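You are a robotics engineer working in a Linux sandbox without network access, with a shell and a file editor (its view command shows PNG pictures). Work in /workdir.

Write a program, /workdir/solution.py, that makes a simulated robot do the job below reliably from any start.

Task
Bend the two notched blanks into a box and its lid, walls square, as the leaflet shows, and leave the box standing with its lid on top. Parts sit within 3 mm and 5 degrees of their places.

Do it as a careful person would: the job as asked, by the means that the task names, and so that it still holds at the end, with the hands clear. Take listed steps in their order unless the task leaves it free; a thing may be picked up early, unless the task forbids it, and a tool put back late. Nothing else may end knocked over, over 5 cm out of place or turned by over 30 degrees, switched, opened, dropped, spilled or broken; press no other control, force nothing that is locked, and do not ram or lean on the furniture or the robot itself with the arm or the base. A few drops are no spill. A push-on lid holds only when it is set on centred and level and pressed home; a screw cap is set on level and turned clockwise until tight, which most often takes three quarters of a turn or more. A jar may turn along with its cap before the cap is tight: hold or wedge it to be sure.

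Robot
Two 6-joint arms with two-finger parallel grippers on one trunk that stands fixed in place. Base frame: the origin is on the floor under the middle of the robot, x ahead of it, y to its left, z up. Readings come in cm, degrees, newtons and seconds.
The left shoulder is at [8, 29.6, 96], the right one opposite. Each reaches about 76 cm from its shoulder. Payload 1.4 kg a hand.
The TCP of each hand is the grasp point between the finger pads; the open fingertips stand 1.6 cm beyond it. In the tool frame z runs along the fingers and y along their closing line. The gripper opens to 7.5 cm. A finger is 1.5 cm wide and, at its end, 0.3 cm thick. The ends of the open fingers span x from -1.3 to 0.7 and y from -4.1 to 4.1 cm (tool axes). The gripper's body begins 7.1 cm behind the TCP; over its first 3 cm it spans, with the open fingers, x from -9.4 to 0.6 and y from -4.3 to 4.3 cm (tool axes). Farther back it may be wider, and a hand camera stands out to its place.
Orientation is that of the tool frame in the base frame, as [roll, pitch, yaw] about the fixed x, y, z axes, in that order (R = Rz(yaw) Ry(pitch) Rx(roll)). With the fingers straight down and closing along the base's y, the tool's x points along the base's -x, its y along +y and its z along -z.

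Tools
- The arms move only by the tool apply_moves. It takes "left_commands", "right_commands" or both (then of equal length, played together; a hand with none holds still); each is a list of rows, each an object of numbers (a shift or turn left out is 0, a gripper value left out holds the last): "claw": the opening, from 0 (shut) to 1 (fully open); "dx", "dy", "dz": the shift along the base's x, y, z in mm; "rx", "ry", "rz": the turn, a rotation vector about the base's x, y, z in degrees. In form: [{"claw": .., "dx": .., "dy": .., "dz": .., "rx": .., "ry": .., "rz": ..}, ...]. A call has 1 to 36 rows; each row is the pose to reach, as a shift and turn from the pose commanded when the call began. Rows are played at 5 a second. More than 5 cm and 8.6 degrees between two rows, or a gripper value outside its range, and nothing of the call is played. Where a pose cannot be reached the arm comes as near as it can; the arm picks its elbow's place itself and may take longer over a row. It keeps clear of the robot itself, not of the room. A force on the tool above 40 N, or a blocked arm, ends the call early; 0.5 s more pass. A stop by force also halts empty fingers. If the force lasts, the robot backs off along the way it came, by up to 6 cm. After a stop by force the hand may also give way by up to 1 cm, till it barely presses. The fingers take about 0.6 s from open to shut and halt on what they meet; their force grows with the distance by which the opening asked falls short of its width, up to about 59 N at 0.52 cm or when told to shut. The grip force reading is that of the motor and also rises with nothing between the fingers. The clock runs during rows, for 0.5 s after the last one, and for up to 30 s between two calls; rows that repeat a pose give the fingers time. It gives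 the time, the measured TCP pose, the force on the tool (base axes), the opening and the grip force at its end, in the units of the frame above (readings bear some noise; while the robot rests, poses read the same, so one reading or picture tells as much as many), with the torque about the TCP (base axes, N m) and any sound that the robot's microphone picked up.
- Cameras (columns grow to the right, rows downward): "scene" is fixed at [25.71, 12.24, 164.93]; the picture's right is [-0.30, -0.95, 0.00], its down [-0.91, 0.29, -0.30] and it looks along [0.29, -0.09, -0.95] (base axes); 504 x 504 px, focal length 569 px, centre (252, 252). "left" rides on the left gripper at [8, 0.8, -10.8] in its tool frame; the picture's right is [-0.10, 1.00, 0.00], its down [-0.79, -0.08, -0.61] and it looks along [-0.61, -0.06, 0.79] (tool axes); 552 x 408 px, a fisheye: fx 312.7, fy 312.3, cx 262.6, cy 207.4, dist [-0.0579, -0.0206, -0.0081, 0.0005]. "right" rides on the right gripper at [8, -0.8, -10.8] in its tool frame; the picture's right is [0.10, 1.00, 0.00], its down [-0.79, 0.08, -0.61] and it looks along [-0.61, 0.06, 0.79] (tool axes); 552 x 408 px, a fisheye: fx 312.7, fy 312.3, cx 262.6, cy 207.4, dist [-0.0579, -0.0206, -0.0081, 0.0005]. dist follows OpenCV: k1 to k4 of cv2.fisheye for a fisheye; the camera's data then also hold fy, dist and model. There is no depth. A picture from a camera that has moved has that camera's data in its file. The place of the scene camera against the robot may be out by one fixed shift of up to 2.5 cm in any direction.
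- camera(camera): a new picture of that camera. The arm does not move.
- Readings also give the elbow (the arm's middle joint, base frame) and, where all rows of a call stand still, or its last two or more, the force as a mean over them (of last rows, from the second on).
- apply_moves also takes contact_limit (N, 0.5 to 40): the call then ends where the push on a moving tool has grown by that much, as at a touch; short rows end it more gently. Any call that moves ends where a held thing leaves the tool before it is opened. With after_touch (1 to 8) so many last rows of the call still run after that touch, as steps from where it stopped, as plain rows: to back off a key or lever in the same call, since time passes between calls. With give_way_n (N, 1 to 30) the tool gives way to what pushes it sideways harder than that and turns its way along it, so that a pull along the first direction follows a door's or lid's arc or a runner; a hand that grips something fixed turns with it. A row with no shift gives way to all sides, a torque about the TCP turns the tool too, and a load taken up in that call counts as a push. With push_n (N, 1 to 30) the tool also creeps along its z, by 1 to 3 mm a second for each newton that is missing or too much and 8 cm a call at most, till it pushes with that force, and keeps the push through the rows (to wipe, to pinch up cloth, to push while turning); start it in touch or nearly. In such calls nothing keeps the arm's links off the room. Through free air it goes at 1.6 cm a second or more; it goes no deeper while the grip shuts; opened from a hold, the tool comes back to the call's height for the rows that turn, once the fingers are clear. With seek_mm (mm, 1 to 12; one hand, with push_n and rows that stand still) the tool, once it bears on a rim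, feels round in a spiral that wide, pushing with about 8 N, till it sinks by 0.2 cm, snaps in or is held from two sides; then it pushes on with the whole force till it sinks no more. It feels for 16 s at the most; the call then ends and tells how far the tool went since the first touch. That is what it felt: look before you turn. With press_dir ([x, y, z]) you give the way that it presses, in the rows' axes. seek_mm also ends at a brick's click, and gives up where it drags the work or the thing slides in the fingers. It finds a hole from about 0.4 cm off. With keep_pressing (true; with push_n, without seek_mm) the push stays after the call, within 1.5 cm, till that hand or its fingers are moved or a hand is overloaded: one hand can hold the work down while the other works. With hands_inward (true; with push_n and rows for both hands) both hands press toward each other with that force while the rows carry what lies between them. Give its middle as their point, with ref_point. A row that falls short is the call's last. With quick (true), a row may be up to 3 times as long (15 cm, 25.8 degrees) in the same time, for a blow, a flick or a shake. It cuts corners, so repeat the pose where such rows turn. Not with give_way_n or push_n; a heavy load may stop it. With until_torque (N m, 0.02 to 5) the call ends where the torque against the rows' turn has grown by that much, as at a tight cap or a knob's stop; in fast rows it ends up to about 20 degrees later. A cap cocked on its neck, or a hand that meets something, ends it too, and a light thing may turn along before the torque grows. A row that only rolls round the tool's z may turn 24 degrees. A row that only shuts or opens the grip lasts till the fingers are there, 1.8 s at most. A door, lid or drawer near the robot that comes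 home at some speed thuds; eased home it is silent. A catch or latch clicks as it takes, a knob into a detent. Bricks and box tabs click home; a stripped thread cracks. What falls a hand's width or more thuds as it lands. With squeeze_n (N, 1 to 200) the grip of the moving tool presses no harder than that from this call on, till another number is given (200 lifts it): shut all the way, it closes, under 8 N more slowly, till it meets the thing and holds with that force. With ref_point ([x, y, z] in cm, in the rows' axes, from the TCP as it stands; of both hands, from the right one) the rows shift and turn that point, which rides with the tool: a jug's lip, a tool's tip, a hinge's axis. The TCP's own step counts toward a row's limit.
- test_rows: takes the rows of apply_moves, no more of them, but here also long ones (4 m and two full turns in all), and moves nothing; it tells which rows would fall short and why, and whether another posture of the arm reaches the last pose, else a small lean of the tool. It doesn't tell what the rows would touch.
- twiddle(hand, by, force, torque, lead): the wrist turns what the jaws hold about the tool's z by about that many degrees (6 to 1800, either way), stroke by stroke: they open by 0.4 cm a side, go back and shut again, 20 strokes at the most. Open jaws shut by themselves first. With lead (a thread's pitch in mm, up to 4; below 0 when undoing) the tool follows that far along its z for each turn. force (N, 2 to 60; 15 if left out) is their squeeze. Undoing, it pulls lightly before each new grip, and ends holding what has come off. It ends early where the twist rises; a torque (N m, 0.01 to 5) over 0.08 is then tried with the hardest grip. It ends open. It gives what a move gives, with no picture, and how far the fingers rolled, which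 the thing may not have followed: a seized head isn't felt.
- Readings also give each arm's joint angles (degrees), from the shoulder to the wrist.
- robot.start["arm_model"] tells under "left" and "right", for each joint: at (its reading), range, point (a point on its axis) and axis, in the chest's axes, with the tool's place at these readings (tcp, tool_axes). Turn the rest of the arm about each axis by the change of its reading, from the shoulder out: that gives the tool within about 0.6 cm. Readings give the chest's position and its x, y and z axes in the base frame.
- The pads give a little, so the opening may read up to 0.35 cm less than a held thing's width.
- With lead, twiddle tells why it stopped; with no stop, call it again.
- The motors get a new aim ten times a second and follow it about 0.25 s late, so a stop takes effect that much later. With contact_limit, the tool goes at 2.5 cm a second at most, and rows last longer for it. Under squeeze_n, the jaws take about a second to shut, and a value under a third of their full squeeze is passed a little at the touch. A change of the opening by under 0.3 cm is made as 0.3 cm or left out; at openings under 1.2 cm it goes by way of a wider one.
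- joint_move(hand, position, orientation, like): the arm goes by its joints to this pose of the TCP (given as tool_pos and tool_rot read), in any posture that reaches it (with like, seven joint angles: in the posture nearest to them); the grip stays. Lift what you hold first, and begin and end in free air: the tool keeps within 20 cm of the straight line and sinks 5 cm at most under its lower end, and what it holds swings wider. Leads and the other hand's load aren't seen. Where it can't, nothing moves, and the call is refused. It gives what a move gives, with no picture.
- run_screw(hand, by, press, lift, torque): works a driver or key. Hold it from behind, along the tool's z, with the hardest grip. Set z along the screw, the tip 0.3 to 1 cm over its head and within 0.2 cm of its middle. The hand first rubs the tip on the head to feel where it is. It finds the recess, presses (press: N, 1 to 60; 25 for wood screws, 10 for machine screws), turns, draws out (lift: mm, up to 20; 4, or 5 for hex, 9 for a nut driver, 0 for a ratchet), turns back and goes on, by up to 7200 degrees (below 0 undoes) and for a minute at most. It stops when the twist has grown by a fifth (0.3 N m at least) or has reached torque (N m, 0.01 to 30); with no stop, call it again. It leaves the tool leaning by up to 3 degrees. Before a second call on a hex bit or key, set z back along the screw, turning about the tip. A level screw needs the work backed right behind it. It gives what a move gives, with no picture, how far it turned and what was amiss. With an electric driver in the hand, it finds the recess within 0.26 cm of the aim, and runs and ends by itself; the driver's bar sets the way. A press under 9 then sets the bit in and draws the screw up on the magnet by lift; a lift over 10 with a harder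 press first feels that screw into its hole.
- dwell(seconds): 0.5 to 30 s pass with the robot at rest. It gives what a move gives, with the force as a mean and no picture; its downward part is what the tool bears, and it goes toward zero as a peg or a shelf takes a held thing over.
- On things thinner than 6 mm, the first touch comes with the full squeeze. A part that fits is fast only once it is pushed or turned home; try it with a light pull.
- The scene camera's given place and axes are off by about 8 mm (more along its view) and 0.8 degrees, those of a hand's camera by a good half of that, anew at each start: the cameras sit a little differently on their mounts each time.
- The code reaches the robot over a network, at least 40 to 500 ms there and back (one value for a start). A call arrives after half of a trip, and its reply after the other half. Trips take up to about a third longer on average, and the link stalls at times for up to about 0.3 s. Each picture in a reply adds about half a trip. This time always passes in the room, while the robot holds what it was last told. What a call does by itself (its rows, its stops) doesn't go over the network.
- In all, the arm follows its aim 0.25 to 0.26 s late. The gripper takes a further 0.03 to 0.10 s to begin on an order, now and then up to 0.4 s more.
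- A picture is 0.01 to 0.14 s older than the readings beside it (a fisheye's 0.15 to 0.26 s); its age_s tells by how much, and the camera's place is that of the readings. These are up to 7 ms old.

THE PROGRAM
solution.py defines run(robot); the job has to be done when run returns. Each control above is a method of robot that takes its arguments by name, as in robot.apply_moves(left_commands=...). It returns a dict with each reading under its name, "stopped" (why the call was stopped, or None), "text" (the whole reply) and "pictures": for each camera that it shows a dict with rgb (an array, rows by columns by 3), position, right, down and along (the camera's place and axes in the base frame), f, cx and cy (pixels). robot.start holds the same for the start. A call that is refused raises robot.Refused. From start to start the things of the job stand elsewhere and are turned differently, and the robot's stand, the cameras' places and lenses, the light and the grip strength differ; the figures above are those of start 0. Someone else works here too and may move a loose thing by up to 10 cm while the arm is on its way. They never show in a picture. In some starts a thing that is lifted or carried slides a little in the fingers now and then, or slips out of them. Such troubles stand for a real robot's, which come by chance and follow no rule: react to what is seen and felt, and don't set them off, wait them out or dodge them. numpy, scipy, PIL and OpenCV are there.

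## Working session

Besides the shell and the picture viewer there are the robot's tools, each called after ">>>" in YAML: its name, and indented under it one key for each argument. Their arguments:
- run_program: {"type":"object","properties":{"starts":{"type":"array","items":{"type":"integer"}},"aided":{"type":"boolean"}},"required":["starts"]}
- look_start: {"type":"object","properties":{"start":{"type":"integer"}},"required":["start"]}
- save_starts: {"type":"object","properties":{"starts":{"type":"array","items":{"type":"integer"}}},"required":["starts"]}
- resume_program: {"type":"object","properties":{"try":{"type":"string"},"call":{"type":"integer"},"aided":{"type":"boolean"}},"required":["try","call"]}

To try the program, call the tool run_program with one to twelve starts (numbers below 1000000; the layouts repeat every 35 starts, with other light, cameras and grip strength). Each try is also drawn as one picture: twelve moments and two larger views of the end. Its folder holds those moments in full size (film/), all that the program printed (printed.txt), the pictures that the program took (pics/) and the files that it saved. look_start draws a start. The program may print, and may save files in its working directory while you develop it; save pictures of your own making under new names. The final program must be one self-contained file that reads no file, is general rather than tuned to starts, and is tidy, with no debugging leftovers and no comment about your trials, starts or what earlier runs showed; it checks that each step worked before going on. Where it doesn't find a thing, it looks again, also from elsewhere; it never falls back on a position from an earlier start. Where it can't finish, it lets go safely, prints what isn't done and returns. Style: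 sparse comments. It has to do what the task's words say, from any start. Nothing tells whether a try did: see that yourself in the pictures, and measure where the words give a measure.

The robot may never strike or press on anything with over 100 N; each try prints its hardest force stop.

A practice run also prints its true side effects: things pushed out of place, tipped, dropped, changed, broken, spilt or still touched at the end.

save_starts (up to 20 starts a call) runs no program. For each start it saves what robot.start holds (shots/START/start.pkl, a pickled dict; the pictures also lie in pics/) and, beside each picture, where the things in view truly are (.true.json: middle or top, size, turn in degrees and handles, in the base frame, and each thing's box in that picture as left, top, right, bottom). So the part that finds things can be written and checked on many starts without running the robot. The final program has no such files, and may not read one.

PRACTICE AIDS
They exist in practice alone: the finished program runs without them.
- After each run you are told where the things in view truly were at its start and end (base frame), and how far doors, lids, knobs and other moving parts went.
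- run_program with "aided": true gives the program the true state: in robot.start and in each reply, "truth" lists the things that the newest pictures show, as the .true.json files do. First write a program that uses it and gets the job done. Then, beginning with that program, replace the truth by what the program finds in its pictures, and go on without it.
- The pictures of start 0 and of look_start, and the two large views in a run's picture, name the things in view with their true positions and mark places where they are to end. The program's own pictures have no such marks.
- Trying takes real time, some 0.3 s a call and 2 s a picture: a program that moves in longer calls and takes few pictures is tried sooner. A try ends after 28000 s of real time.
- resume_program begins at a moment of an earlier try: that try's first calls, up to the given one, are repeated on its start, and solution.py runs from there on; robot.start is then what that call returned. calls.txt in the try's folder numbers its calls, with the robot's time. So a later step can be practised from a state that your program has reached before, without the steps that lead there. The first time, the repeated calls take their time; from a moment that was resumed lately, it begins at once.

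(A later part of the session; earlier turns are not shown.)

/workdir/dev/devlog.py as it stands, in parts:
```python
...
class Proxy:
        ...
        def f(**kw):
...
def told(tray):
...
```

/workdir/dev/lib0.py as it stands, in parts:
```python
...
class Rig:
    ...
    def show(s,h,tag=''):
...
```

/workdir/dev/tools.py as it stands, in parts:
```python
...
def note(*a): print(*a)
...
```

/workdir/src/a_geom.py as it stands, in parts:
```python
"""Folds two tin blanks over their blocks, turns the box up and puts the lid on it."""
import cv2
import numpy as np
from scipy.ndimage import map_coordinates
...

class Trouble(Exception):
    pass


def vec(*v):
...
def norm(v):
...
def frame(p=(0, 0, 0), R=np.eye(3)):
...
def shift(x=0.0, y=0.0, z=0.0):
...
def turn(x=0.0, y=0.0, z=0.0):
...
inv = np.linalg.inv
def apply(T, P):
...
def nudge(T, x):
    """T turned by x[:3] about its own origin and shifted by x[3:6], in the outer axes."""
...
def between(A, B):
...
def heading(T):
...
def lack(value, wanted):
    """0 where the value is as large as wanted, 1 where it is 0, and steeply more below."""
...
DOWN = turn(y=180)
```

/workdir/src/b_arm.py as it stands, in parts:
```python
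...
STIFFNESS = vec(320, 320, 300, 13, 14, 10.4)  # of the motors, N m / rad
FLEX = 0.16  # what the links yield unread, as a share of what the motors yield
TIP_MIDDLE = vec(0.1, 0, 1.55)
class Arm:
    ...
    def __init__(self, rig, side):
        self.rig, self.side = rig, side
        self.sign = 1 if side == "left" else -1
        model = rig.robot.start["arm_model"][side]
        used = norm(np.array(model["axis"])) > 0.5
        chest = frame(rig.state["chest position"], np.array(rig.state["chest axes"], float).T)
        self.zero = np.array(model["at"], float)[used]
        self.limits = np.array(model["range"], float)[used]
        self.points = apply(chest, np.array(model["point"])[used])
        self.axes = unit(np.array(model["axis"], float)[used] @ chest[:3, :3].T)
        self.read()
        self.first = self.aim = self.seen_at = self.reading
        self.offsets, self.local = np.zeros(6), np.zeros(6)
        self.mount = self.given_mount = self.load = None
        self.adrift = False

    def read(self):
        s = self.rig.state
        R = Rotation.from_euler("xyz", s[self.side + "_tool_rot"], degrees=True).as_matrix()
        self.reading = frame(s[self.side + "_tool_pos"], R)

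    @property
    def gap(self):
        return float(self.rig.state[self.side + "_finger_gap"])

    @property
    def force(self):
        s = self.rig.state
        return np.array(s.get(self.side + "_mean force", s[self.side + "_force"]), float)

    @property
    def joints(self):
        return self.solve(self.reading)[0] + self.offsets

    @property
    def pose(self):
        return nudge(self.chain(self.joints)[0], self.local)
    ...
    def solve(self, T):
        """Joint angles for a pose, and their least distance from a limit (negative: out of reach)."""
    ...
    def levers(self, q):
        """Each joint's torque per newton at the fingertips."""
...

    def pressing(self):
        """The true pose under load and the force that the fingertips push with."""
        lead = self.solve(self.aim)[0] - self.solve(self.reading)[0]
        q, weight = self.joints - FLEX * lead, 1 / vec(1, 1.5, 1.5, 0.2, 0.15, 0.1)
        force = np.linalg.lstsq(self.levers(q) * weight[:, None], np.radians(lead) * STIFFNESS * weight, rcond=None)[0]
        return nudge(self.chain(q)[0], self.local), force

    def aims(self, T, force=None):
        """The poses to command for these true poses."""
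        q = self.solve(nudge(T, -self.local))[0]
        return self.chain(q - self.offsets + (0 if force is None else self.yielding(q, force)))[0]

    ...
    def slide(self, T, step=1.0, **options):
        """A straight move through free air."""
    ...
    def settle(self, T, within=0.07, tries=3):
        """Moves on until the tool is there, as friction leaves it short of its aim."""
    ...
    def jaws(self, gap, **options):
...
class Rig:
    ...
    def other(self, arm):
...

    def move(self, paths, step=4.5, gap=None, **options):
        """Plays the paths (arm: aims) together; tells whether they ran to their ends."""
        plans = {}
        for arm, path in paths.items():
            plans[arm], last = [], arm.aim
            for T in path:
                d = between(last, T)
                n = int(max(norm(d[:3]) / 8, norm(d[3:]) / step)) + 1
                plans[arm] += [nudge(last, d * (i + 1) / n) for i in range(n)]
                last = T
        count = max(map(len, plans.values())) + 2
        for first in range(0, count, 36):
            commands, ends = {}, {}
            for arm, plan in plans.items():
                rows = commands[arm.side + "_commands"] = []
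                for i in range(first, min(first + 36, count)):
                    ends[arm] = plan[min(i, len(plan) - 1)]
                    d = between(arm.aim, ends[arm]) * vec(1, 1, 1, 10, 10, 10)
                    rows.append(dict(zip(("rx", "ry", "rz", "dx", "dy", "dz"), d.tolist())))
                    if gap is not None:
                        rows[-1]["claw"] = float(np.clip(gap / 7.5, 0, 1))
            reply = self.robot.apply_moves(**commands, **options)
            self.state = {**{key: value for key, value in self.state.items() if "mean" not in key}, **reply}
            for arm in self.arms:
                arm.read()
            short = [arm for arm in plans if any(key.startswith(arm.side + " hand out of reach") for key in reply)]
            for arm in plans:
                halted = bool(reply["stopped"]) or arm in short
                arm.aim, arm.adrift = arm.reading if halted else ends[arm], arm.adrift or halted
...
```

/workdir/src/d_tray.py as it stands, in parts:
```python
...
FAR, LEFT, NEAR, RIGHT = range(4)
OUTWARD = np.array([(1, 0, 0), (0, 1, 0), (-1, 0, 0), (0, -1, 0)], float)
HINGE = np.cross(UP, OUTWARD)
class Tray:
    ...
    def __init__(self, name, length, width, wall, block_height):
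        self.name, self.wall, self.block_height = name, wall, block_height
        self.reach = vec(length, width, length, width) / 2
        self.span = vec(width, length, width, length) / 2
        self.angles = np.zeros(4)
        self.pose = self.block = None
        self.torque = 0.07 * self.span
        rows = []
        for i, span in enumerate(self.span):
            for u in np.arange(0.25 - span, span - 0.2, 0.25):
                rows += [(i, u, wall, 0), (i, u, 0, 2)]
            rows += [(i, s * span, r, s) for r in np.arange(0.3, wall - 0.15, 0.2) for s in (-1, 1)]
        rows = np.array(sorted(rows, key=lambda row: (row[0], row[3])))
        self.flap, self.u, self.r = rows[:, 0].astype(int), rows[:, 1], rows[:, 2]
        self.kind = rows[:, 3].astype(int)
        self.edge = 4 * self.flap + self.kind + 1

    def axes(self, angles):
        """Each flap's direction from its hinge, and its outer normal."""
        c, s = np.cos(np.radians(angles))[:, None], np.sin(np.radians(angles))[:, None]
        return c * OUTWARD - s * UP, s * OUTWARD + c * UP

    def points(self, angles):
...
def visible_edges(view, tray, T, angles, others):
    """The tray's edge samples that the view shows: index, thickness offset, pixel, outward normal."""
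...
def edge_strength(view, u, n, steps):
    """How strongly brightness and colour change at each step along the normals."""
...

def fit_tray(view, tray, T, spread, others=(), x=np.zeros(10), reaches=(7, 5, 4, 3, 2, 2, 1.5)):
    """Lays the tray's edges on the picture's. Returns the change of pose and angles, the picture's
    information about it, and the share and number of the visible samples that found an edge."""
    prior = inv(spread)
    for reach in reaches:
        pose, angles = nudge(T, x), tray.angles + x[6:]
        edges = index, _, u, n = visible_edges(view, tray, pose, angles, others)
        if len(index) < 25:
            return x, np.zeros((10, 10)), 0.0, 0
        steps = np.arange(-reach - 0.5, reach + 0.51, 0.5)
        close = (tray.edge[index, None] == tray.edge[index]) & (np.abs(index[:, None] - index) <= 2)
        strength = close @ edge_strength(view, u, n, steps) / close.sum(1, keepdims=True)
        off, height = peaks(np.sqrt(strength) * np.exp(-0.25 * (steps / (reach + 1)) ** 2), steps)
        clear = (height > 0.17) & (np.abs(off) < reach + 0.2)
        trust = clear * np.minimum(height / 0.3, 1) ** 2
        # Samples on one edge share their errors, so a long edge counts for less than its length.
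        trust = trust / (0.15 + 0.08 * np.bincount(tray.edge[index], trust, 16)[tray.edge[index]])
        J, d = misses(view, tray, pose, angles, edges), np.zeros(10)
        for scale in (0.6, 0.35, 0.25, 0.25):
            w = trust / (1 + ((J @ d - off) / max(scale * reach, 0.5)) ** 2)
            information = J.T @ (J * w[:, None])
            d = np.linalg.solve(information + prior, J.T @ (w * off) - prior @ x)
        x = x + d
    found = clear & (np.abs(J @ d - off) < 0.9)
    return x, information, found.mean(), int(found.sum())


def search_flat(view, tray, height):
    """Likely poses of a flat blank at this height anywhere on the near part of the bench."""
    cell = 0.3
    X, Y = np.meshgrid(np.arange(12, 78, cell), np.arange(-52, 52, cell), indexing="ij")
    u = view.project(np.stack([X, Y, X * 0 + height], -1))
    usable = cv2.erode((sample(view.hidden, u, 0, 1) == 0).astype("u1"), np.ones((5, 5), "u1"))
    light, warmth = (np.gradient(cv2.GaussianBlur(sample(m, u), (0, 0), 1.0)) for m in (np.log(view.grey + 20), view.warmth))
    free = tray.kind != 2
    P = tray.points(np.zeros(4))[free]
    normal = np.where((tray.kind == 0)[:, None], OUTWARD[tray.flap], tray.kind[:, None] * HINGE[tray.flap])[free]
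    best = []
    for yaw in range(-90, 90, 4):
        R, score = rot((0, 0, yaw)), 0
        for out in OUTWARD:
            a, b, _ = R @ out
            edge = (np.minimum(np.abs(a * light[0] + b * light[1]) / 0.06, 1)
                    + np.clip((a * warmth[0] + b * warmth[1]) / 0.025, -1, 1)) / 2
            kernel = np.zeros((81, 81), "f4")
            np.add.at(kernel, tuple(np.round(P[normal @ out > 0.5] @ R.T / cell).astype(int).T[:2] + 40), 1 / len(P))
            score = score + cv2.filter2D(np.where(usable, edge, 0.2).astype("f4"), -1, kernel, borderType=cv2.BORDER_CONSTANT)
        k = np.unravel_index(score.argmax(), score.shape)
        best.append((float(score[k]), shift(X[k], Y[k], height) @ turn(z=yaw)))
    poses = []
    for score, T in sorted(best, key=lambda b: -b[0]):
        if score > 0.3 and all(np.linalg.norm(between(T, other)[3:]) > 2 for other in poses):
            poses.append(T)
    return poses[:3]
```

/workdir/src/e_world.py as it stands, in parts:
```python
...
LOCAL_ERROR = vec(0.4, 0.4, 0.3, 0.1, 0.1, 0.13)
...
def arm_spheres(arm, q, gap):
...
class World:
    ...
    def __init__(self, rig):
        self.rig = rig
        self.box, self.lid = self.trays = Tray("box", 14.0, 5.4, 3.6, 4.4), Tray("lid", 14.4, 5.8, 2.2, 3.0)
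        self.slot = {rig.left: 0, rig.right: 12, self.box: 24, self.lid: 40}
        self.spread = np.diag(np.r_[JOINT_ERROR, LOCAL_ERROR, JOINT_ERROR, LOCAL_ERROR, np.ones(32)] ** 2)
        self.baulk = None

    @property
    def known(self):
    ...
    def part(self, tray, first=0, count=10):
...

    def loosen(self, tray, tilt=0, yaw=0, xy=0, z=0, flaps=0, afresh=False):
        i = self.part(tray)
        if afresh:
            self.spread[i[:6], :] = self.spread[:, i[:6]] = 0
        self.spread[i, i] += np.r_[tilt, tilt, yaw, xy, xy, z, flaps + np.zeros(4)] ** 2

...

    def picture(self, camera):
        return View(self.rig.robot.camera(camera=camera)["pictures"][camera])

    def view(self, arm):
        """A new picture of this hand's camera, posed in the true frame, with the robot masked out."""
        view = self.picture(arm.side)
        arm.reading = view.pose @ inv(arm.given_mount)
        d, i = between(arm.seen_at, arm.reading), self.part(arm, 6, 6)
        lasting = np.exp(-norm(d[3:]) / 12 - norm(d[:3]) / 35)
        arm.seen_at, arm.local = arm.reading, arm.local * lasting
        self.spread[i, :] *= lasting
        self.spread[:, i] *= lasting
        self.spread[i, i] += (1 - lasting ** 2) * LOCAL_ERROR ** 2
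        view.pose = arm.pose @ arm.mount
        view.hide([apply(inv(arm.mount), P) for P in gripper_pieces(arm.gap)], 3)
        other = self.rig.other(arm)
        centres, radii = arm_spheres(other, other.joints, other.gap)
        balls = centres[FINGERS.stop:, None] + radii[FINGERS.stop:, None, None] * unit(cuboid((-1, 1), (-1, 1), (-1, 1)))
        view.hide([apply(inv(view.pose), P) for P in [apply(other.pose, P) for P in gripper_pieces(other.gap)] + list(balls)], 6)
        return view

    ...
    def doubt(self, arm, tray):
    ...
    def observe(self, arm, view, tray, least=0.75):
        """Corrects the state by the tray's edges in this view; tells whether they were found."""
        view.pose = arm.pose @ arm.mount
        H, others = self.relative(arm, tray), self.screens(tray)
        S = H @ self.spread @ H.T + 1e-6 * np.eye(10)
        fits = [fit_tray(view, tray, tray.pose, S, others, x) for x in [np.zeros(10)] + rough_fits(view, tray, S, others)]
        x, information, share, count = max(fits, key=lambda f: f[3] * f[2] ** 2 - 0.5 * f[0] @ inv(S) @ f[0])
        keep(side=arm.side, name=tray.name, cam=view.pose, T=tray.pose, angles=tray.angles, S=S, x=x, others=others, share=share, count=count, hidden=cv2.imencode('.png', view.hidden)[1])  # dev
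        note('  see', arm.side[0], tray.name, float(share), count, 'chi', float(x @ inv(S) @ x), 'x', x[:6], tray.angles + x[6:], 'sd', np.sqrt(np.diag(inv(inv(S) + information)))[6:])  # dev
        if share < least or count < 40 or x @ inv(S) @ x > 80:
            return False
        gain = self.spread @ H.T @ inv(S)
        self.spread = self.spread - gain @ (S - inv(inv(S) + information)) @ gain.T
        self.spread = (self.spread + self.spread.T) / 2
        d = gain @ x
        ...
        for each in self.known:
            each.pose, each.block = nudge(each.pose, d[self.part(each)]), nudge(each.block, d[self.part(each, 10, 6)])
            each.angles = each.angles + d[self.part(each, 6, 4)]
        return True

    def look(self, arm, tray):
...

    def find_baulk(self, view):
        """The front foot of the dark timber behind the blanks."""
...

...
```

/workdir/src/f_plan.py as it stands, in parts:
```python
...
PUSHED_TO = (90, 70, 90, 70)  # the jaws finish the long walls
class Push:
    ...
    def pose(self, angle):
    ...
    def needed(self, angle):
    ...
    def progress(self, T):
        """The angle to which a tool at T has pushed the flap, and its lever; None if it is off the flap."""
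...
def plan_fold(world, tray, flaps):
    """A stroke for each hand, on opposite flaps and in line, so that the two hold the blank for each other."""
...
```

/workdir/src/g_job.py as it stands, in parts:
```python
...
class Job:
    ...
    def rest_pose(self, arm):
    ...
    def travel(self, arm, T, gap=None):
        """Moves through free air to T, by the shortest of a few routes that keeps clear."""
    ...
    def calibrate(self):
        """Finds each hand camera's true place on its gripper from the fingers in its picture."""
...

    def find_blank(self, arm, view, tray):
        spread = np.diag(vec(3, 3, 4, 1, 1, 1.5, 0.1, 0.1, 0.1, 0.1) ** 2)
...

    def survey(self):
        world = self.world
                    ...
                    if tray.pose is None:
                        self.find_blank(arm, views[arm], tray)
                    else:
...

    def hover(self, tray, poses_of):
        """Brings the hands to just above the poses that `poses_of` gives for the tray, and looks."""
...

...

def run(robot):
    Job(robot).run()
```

```bash
cd /workdir; python3 - <<'F'
def sub(f,a,b,cnt=1):
    s=open(f).read(); assert a in s,(f,a); open(f,'w').write(s.replace(a,b,cnt))
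def cut(f,a,b,new):
    s=open(f).read(); i=s.index(a); j=s.index(b,i) if b else len(s); open(f,'w').write(s[:i]+new+s[j:])
A='src/b_arm.py'
sub(A,'''    @property
    def joints(self):
        return self.solve(self.reading)[0] + self.offsets
''','''    @property
    def lead(self):
        return self.solve(self.aim)[0] - self.solve(self.reading)[0]

    @property
    def joints(self):
        return self.solve(self.reading)[0] + self.offsets - FLEX * self.lead
''')
cut(A,'    def pressing(self)','    def aims(','''    def effort(self):
        """The force at the fingertips that the joints' lead stands for, with their friction."""
        weight = 1 / vec(1, 1.5, 1.5, 0.2, 0.15, 0.1)
        return np.linalg.lstsq(self.levers(self.joints) * weight[:, None], np.radians(self.lead) * STIFFNESS * weight, rcond=None)[0]

''')
sub(A,'self.mount = self.given_mount = self.load = None','self.mount = self.given_mount = self.view = None')
sub(A,'def move(self, paths, step=4.5, gap=None, **options):','def move(self, paths, step=4.5, rows=1, gap=None, **options):')
sub(A,'n = int(max(norm(d[:3]) / 8, norm(d[3:]) / step)) + 1','n = max(int(max(norm(d[:3]) / 8, norm(d[3:]) / step)) + 1, rows)')
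sub(A,'''                rows = commands[arm.side + "_commands"] = []''','''                played = commands[arm.side + "_commands"] = []''')
sub(A,'rows.append(dict(','played.append(dict('); sub(A,'rows[-1]["claw"]','played[-1]["claw"]')
D='src/d_tray.py'
sub(D,'self.pose = self.block = None','self.pose = self.vacated = None')
sub(D,'''    def axes(self, angles):''','''    @property
    def block(self):
        """The pose of the top of its forming block."""
        return self.pose if self.vacated is None else self.vacated

    def axes(self, angles):''')
sub(D,'def fit_tray(','''def swung_flaps(view, tray, x, doubt, others):
    """The change x with each doubtful flap swung to where its edges show best."""
    x, steps = x.copy(), np.arange(-1.5, 1.6, 0.5)
    for flap in np.flatnonzero(doubt > 4):
        scores = {}
        for angle in range(0, 94, 3):
            x[6 + flap] = change = angle - tray.angles[flap]
            if abs(change) < 4 * doubt[flap]:
                index, _, u, n = visible_edges(view, tray, nudge(tray.pose, x), tray.angles + x[6:], others)
                own = (tray.flap[index] == flap) & (tray.kind[index] != 2)
                strength = edge_strength(view, u[own], n[own], steps).max(1)
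                scores[change] = (np.minimum(strength / 0.05, 2) - 1).sum() - 0.5 * (change / doubt[flap]) ** 2
        x[6 + flap] = max(scores, key=scores.get, default=0)
    return x


def fit_tray(''')
sub(D,'''def search_flat(view, tray, height):
    """Likely poses of a flat blank at this height anywhere on the near part of the bench."""''','''def search(view, tray, height):
    """Likely places of the tray's top outline at this height, anywhere on the near part of the bench."""''')
sub(D,'''    free = tray.kind != 2
    P = tray.points(np.zeros(4))[free]
    normal = np.where((tray.kind == 0)[:, None], OUTWARD[tray.flap], tray.kind[:, None] * HINGE[tray.flap])[free]
''','''    outline = (tray.kind == 2) == (tray.angles[tray.flap] > 30)
    P = tray.points(tray.angles)[outline]
    normal = np.where((np.abs(tray.kind) == 1)[:, None], tray.kind[:, None] * HINGE[tray.flap], OUTWARD[tray.flap])[outline]
''')
E='src/e_world.py'
sub(E,'self.lid: 40}','self.lid: 34}'); sub(E,'np.ones(32)','np.ones(20)')
cut(E,'    def loosen(','    def picture(','''    def forget(self, i, doubt):
        self.spread[i, :] = self.spread[:, i] = 0
        self.spread[i, i] = np.square(doubt)

    def loosen(self, tray, tilt=0.0, yaw=0.0, xy=0.0, z=0.0):
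        i = self.part(tray, 0, 6)
        self.spread[i, i] += vec(tilt, tilt, yaw, xy, xy, z) ** 2

    def place(self, tray, T, tilt, yaw, xy, z):
        tray.pose = T
        self.forget(self.part(tray, 0, 6), vec(tilt, tilt, yaw, xy, xy, z))

    def swing(self, tray, flap, angle, doubt):
        tray.angles[flap] = np.clip(angle, 0, 90)
        self.forget(self.part(tray, 6 + flap, 1), doubt)

    def unsettle(self, arm, fresh=False):
        """Under a changing load the joints' play shifts the hand unread."""
        i = self.part(arm, 6, 6)
        if fresh:
            arm.local = np.zeros(6)
            self.forget(i, LOCAL_ERROR)
        else:
            self.spread[i, i] += vec(0.7, 0.7, 0.7, 0.3, 0.3, 0.3) ** 2

    def flap_doubt(self, tray):
        return np.sqrt(np.diag(self.spread)[self.part(tray, 6, 4)])

''')
sub(E,'''        other = self.rig.other(arm)
        centres''','''        arm.view, other = copy.deepcopy(view), self.rig.other(arm)
        centres''')
sub('src/a_geom.py','import cv2\n','import copy\n\nimport cv2\n')
sub(E,'''        x, information, share, count = max(fits, key=lambda f: f[3] * f[2] ** 2 - 0.5 * f[0] @ inv(S) @ f[0])
''','''
        def merit(fit):
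            return fit[3] * fit[2] ** 2 - 0.5 * fit[0] @ inv(S) @ fit[0]

        if self.flap_doubt(tray).max() > 4:
            x = swung_flaps(view, tray, max(fits, key=merit)[0], self.flap_doubt(tray), others)
            fits.append(fit_tray(view, tray, tray.pose, S, others, x, (3, 2, 2, 1.5)))
        x, information, share, count = max(fits, key=merit)
''')
sub(E,'''            each.pose, each.block = nudge(each.pose, d[self.part(each)]), nudge(each.block, d[self.part(each, 10, 6)])
            each.angles = each.angles + d[self.part(each, 6, 4)]
''','''            each.pose, each.angles = nudge(each.pose, d[self.part(each)]), each.angles + d[self.part(each, 6, 4)]
''')
sub(E,'''    def find_baulk(''','''    def find(self, arm, view, tray):
        """Searches the whole view for the tray; tells whether it is there."""
        view.pose, upright = arm.pose @ arm.mount, tray.vacated is not None
        bench, fits = self.bench if self.known else 76, []
        spread = np.diag(np.r_[3, 3, 4, 1, 1, 1.5, np.minimum(self.flap_doubt(tray), 10)] ** 2)
        for T in search(view, tray, bench + (tray.wall if upright else tray.block_height)):
            lying = shift(z=-tray.wall) @ turn(x=180) if upright else np.eye(4)
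            x, _, share, count = fit_tray(view, tray, T @ lying, spread)
            if share > 0.8 and count > 80:
                T = nudge(T @ lying, x)
                fits.append((share * count, frame(T[:3, 3]) @ turn(z=(heading(T) + 90) % 180 - 90) @ frame(R=lying[:3, :3])))
        if not fits:
            return False
        before = tray.pose, self.spread.copy()
        self.place(tray, max(fits, key=lambda fit: fit[0])[1], 0.2, 4, 2.5, 2)
        if self.observe(arm, view, tray):
            return True
        tray.pose, self.spread = before
        return False

    def find_baulk(''')
sub(E,'''        self.baulk = None

''','''        for tray in self.trays:
            self.forget(self.part(tray, 6, 4), 0.1)
        self.baulk = None

''')
sub('src/a_geom.py','''class Trouble(Exception):
    pass
''','''class Trouble(Exception):
    """A step went wrong."""
''')
G='src/g_job.py'
cut(G,'    def find_blank(','    def survey(','')
sub(G,'self.find_blank(arm, views[arm], tray)','world.find(arm, views[arm], tray)')
cut(G,'    def hover(','def run(robot)','''    def hover(self, tray, poses_of, gap=0.0):
        """Brings the hands to just above the poses that `poses_of` gives for the tray, and looks."""
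        world = self.world
        for _ in range(4):
            goals = {arm: shift(z=min(1.2 + 2 * world.doubt(arm, tray), 5)) @ T for arm, T in poses_of().items()}
            for arm, T in goals.items():
                self.travel(arm, T, gap)
            ahead = {arm: between(arm.pose, T)[3:] for arm, T in poses_of().items()}
            world.loosen(tray, yaw=0.3, xy=0.05)
            if not any([world.look(arm, tray) for arm in goals]):
                break
            if all(norm(between(arm.pose, T)[3:] - ahead[arm]) < 0.4 for arm, T in poses_of().items()):
                return
        raise Trouble(f"lost sight of the {tray.name}")

    def press(self, pushes, angles, forces, away=0.0, rows=3):
        return self.rig.move({arm: [arm.aims(frame(away * push.normal(angles[arm])) @ push.pose(angles[arm]),
                                             -forces[arm] * push.normal(angles[arm]))] for arm, push in pushes.items()}, rows=rows)

    def follow(self, tray, pushes):
        """Looks while the hands press, and gives each one's angle and lever, or None for a hand that is off."""
        world = self.world
        world.loosen(tray, yaw=0.5, xy=0.1)
        for arm, push in pushes.items():
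            touch = push.progress(arm.pose)
            world.swing(tray, push.flap, touch[0] if touch else tray.angles[push.flap], 10)
            world.unsettle(arm)
        for arm in pushes:
            world.look(arm, tray)
        return {arm: push.progress(arm.pose) for arm, push in pushes.items()}

    def stroke(self, tray, pushes):
        """Folds two flaps in steps, each with the force that the last one ended with."""
        angle = {arm: tray.angles[push.flap] for arm, push in pushes.items()}
        force = {arm: 0.75 * push.needed(angle[arm]) for arm, push in pushes.items()}
        end, torques, stalls = PUSHED_TO[pushes[self.left].flap], [], 0
        for arm, push in pushes.items():
            start = frame(0.4 * push.normal(angle[arm])) @ push.pose(angle[arm])
            arm.slide(start)
            arm.settle(start)
        self.press(pushes, angle, dict.fromkeys(pushes, 0))
        self.press(pushes, angle, force, rows=5)
        for _ in range(16):
            goal = {arm: min(max(min(angle.values()) + 14, angle[arm]), end + 4) for arm in pushes}
            if not self.press(pushes, goal, force):
                break
            before, touches = np.mean(list(angle.values())), self.follow(tray, pushes)
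            if None in touches.values():
                break
            felt = {}
            for arm, push in pushes.items():
                angle[arm], normal = touches[arm][0], push.normal(touches[arm][0])
                force[arm], felt[arm] = min(-arm.effort() @ normal, 34), arm.force @ normal
                note('   ', arm.side[0], 'goal', float(goal[arm]), 'at', float(angle[arm]), 'r', float(touches[arm][1]), 'N', float(force[arm]), float(felt[arm]), 'T', float(-arm.force @ tray.pose[:3, :3] @ push.axes(angle[arm])[0]), '|', told(tray) if arm is self.right else tray.angles.round())  # dev
            now = np.mean(list(angle.values()))
            if 15 < now < 75 and now > before + 4:
                torques.append(np.mean([felt[arm] * touches[arm][1] / 100 for arm in pushes]))
            stalls = stalls + 1 if now < before + 1.5 and (now > 60 or min(force.values()) > 30) else 0
            if min(angle.values()) > end - 4 or stalls == 2 or min(felt.values()) < 1:
                break
            for arm in pushes:
                if angle[arm] > end - 4:
                    force[arm] = min(force.values())
        for arm, push in pushes.items():
            if torques:
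                tray.torque[push.flap] = np.median(torques)
        if end == 90 and min(angle.values()) > 75:
            home = min(1.25 * max(push.needed(90) for push in pushes.values()) + 3, 25)
            angle, force = dict.fromkeys(pushes, 92), dict.fromkeys(pushes, home)
            self.press(pushes, angle, force, rows=4)
            note('    home', float(home), [round(float(a.force @ p.normal(90)), 1) for a, p in pushes.items()], told(tray))  # dev
        self.press(pushes, angle, dict.fromkeys(pushes, 0), rows=5)
        self.press(pushes, angle, dict.fromkeys(pushes, 0), away=0.7)
        self.rig.move({arm: [shift(z=0.8 * tray.wall) @ arm.aim] for arm in pushes})
        for arm, push in pushes.items():
            self.world.swing(tray, push.flap, angle[arm], 10)
            self.world.unsettle(arm, fresh=True)
        self.world.loosen(tray, yaw=2.5, xy=0.5)

    def fold(self, tray, flaps):
        pushes = plan_fold(self.world, tray, flaps)
        for arm in pushes:
            self.travel(arm, self.rest_pose(arm))
        self.hover(tray, lambda: {arm: push.pose(tray.angles[push.flap]) for arm, push in pushes.items()})
        note('  ready', told(tray))  # dev
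        self.stroke(tray, pushes)
        for arm in pushes:
            self.world.look(arm, tray)
        note('  bent', told(tray), tray.angles, self.world.flap_doubt(tray), tray.torque)  # dev

    def straddle(self, arm, tray, grip):
        """Lowers the open jaws over the long walls."""
        self.travel(self.rig.other(arm), self.rest_pose(self.rig.other(arm)))
        depth = tray.pose[2, 3] - apply(tray.pose @ grip, TIP_MIDDLE)[2]
        self.hover(tray, lambda: {arm: shift(z=depth) @ tray.pose @ grip}, gap=7.5)
        above = shift(z=depth + 0.3) @ tray.pose @ grip
        arm.slide(above)
        arm.settle(above)
        arm.slide(tray.pose @ grip, 0.6)

    def squeeze(self, tray):
        """Presses the long walls square between the jaws."""
        arm, grip = plan_grip(self.world, tray, self.rig.arms, min(tray.wall - 0.25, 2.7), np.arange(-5, 5.1))
        self.straddle(arm, tray, grip)
        arm.jaws(0, rows=4)
        note('  squeezed', arm.gap, self.rig.state[arm.side + '_finger_force'], arm.force, told(tray))  # dev
        arm.jaws(7.5)
        arm.slide(shift(z=tray.wall + 1.5) @ tray.pose @ grip)
        for flap in (LEFT, RIGHT):
            self.world.swing(tray, flap, 88, 6)
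        self.world.loosen(tray, yaw=2, xy=0.3)
        self.world.look(arm, tray)
        note('  after', told(tray), tray.angles, self.world.flap_doubt(tray))  # dev

    def run(self):
        self.calibrate()
        self.survey()
        for tray in (self.box, self.lid):
            note(tray.name, tray.pose[:3, 3], heading(tray.pose))  # dev
            self.fold(tray, (LEFT, RIGHT))
            self.squeeze(tray)
            self.fold(tray, (NEAR, FAR))


''')
open('src/f_plan.py','a').write('''

def rate_poses(world, arm, T, gap, touched=None):
    """The cost of poses by the joints' room and the arm's distance from things."""
    q, room = arm.solve(T)
    return 4 * lack(room - 2, 20) + 6 * lack(world.room(arm_spheres(arm, q, gap), touched) - 0.3, 1.8)


def plan_grip(world, tray, arms, depth, places):
    """A hand and its pose in the tray's frame, with the fingertips this far down the long walls."""
    x, lean, way = (v.ravel() for v in np.meshgrid(places, np.arange(-45, 46, 5), (0, 180)))
    grips = shift(x, 0, -depth) @ turn(y=lean) @ turn(z=way) @ DOWN @ frame(-TIP_MIDDLE)
    costs = [np.maximum(*(rate_poses(world, arm, shift(z=z) @ tray.pose @ grips, 7.5, tray) for z in (0, tray.wall + 2.5)))
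             + (lean / 40) ** 2 + (x / 5) ** 2 for arm in arms]
    i, k = np.unravel_index(np.argmin(costs), np.shape(costs))
    note('grip', tray.name, arms[i].side, float(costs[i][k]), x[k], lean[k], way[k])  # dev
    if costs[i][k] > 20:
        raise Trouble(f"no clear way to grip the {tray.name}")
    return arms[i], grips[k]
''')
F
sed -i "s/note('  see', arm.side\[0\], tray.name, float(share), count, 'chi', float(x @ inv(S) @ x), 'x', x\[:6\], tray.angles + x\[6:\], 'sd', np.sqrt(np.diag(inv(inv(S) + information)))\[6:\])/note('  see', arm.side[0], tray.name, float(share), count, 'chi', round(x @ inv(S) @ x), x[:6].round(1).tolist(), (tray.angles + x[6:]).round().astype(int).tolist(), np.sqrt(np.diag(inv(inv(S) + information)))[6:].round(1).tolist())/" src/e_world.py; grep -c "round(x @" src/e_world.py; dev/build.sh
cat > dev/show.sh <<'F'
#!/bin/bash
# usage: show.sh [run] [grep -v pattern]
cd /workdir; r=${1:-$(ls runs | tail -1)}; [ "$r" = "-" ] && r=$(ls runs | tail -1)
grep -Ev "${2:-xxxx}" runs/$r/notes.txt | sed -E 's/ +/ /g; s/, /,/g; s/\.0\b//g; s/([0-9]\.[0-9])[0-9]\b/\1/g' | cut -c1-${3:-190}
F
chmod +x dev/show.sh
```

```text
1
```

>>> run_program:
  starts: [14]
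  aided: true

```text
start 14: the program ran to its end; ended at 332 s after 211 calls; force stops 0; side effects: none; picture: runs/017_start14/film.png
truly, at the start (base frame, cm): wide box blank middle [47.8, 14.6, 80.4], turned -32.0 degrees; narrow lid blank middle [45.9, -8.8, 79.0], turned 33.0 degrees; second end box flap middle [40.4, 19.3, 80.4], turned to 0.0 degrees (shut 0.0, open 90.0); first long box flap middle [45.5, 10.8, 80.4], turned to 0.0 degrees (shut 0.0, open 90.0); square steel offcut middle [41.6, -49.7, 76.2], turned 174.0 degrees; square steel offcut middle [41.3, -52.2, 76.1], turned 104.0 degrees; box forming block middle [47.8, 14.6, 78.2], turned -32.0 degrees; second long box flap middle [50.2, 18.4, 80.4], turned to 0.0 degrees (shut 0.0, open 90.0); square steel offcut middle [41.5, -55.4, 76.3], turned 118.0 degrees; square steel offcut middle [44.7, -51.1, 76.2], turned 148.0 degrees; square steel offcut middle [47.9, -49.0, 76.3], turned 160.0 degrees; square steel offcut middle [40.5, -59.7, 76.1], turned 143.0 degrees; square steel offcut middle [46.5, -53.5, 76.0], turned 111.0 degrees; square steel offcut middle [44.8, -59.1, 76.3], turned 154.0 degrees; square steel offcut middle [49.7, -50.8, 76.2], turned 137.0 degrees; first end box flap middle [55.3, 9.9, 80.4], turned to 0.0 degrees (shut 0.0, open 90.0)
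truly, at the end (base frame, cm): wide box blank middle [47.8, 14.6, 80.5], turned -32.0 degrees; narrow lid blank middle [47.3, -8.0, 79.3], turned 31.0 degrees; first end lid flap middle [54.4, -3.8, 78.9], turned to 0.6 degrees (shut 0.0, open 90.0); second end lid flap middle [40.2, -12.2, 79.3], turned to 27.3 degrees (shut 0.0, open 90.0); first long lid flap middle [48.7, -10.6, 78.2], turned to 91.1 degrees (shut 0.0, open 90.0); second long lid flap middle [45.7, -5.5, 78.2], turned to 88.0 degrees (shut 0.0, open 90.0); lid forming block middle [45.9, -8.8, 77.5], turned 31.0 degrees; first end box flap middle [53.7, 10.8, 78.8], turned to 90.9 degrees (shut 0.0, open 90.0); small tapping hammer middle [48.6, -22.6, 76.9], turned -170.0 degrees; first long box flap middle [46.4, 12.3, 78.7], turned to 91.2 degrees (shut 0.0, open 90.0); timber baulk middle [73.4, -2.8, 80.5], turned 92.0 degrees; box forming block middle [47.9, 14.6, 78.2], turned -32.0 degrees; tin box leaflet middle [73.8, 5.2, 99.0], turned -88.0 degrees; second end box flap middle [41.9, 18.3, 78.6], turned to 90.6 degrees (shut 0.0, open 90.0); lid middle [68.6, -34.6, 91.2], turned 96.0 degrees; square steel offcut middle [41.6, -49.7, 76.2], turned 174.0 degrees
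truly, parts that move: second end box flap turns from 0 (shut) to 90 (open) degrees: 0 at the start, 0 to 90.7 on the way, 90.6 at the end; first long box flap turns from 0 (shut) to 90 (open) degrees: 0 at the start, 0 to 91.4 on the way, 91.2 at the end; second long box flap turns from 0 (shut) to 90 (open) degrees: 0 at the start, 0 to 90.3 on the way, 90 at the end; first end box flap turns from 0 (shut) to 90 (open) degrees: 0 at the start, 0 to 91 on the way, 90.9 at the end; second end lid flap turns from 0 (shut) to 90 (open) degrees: 0 at the start, 0 to 27.3 on the way, 27.3 at the end; first long lid flap turns from 0 (shut) to 90 (open) degrees: 0 at the start, 0 to 91.1 on the way, 91.1 at the end; second long lid flap turns from 0 (shut) to 90 (open) degrees: 0 at the start, 0 to 88 on the way, 88 at the end; first end lid flap turns from 0 (shut) to 90 (open) degrees: 0 at the start, 0 to 0.6 on the way, 0.6 at the end
```

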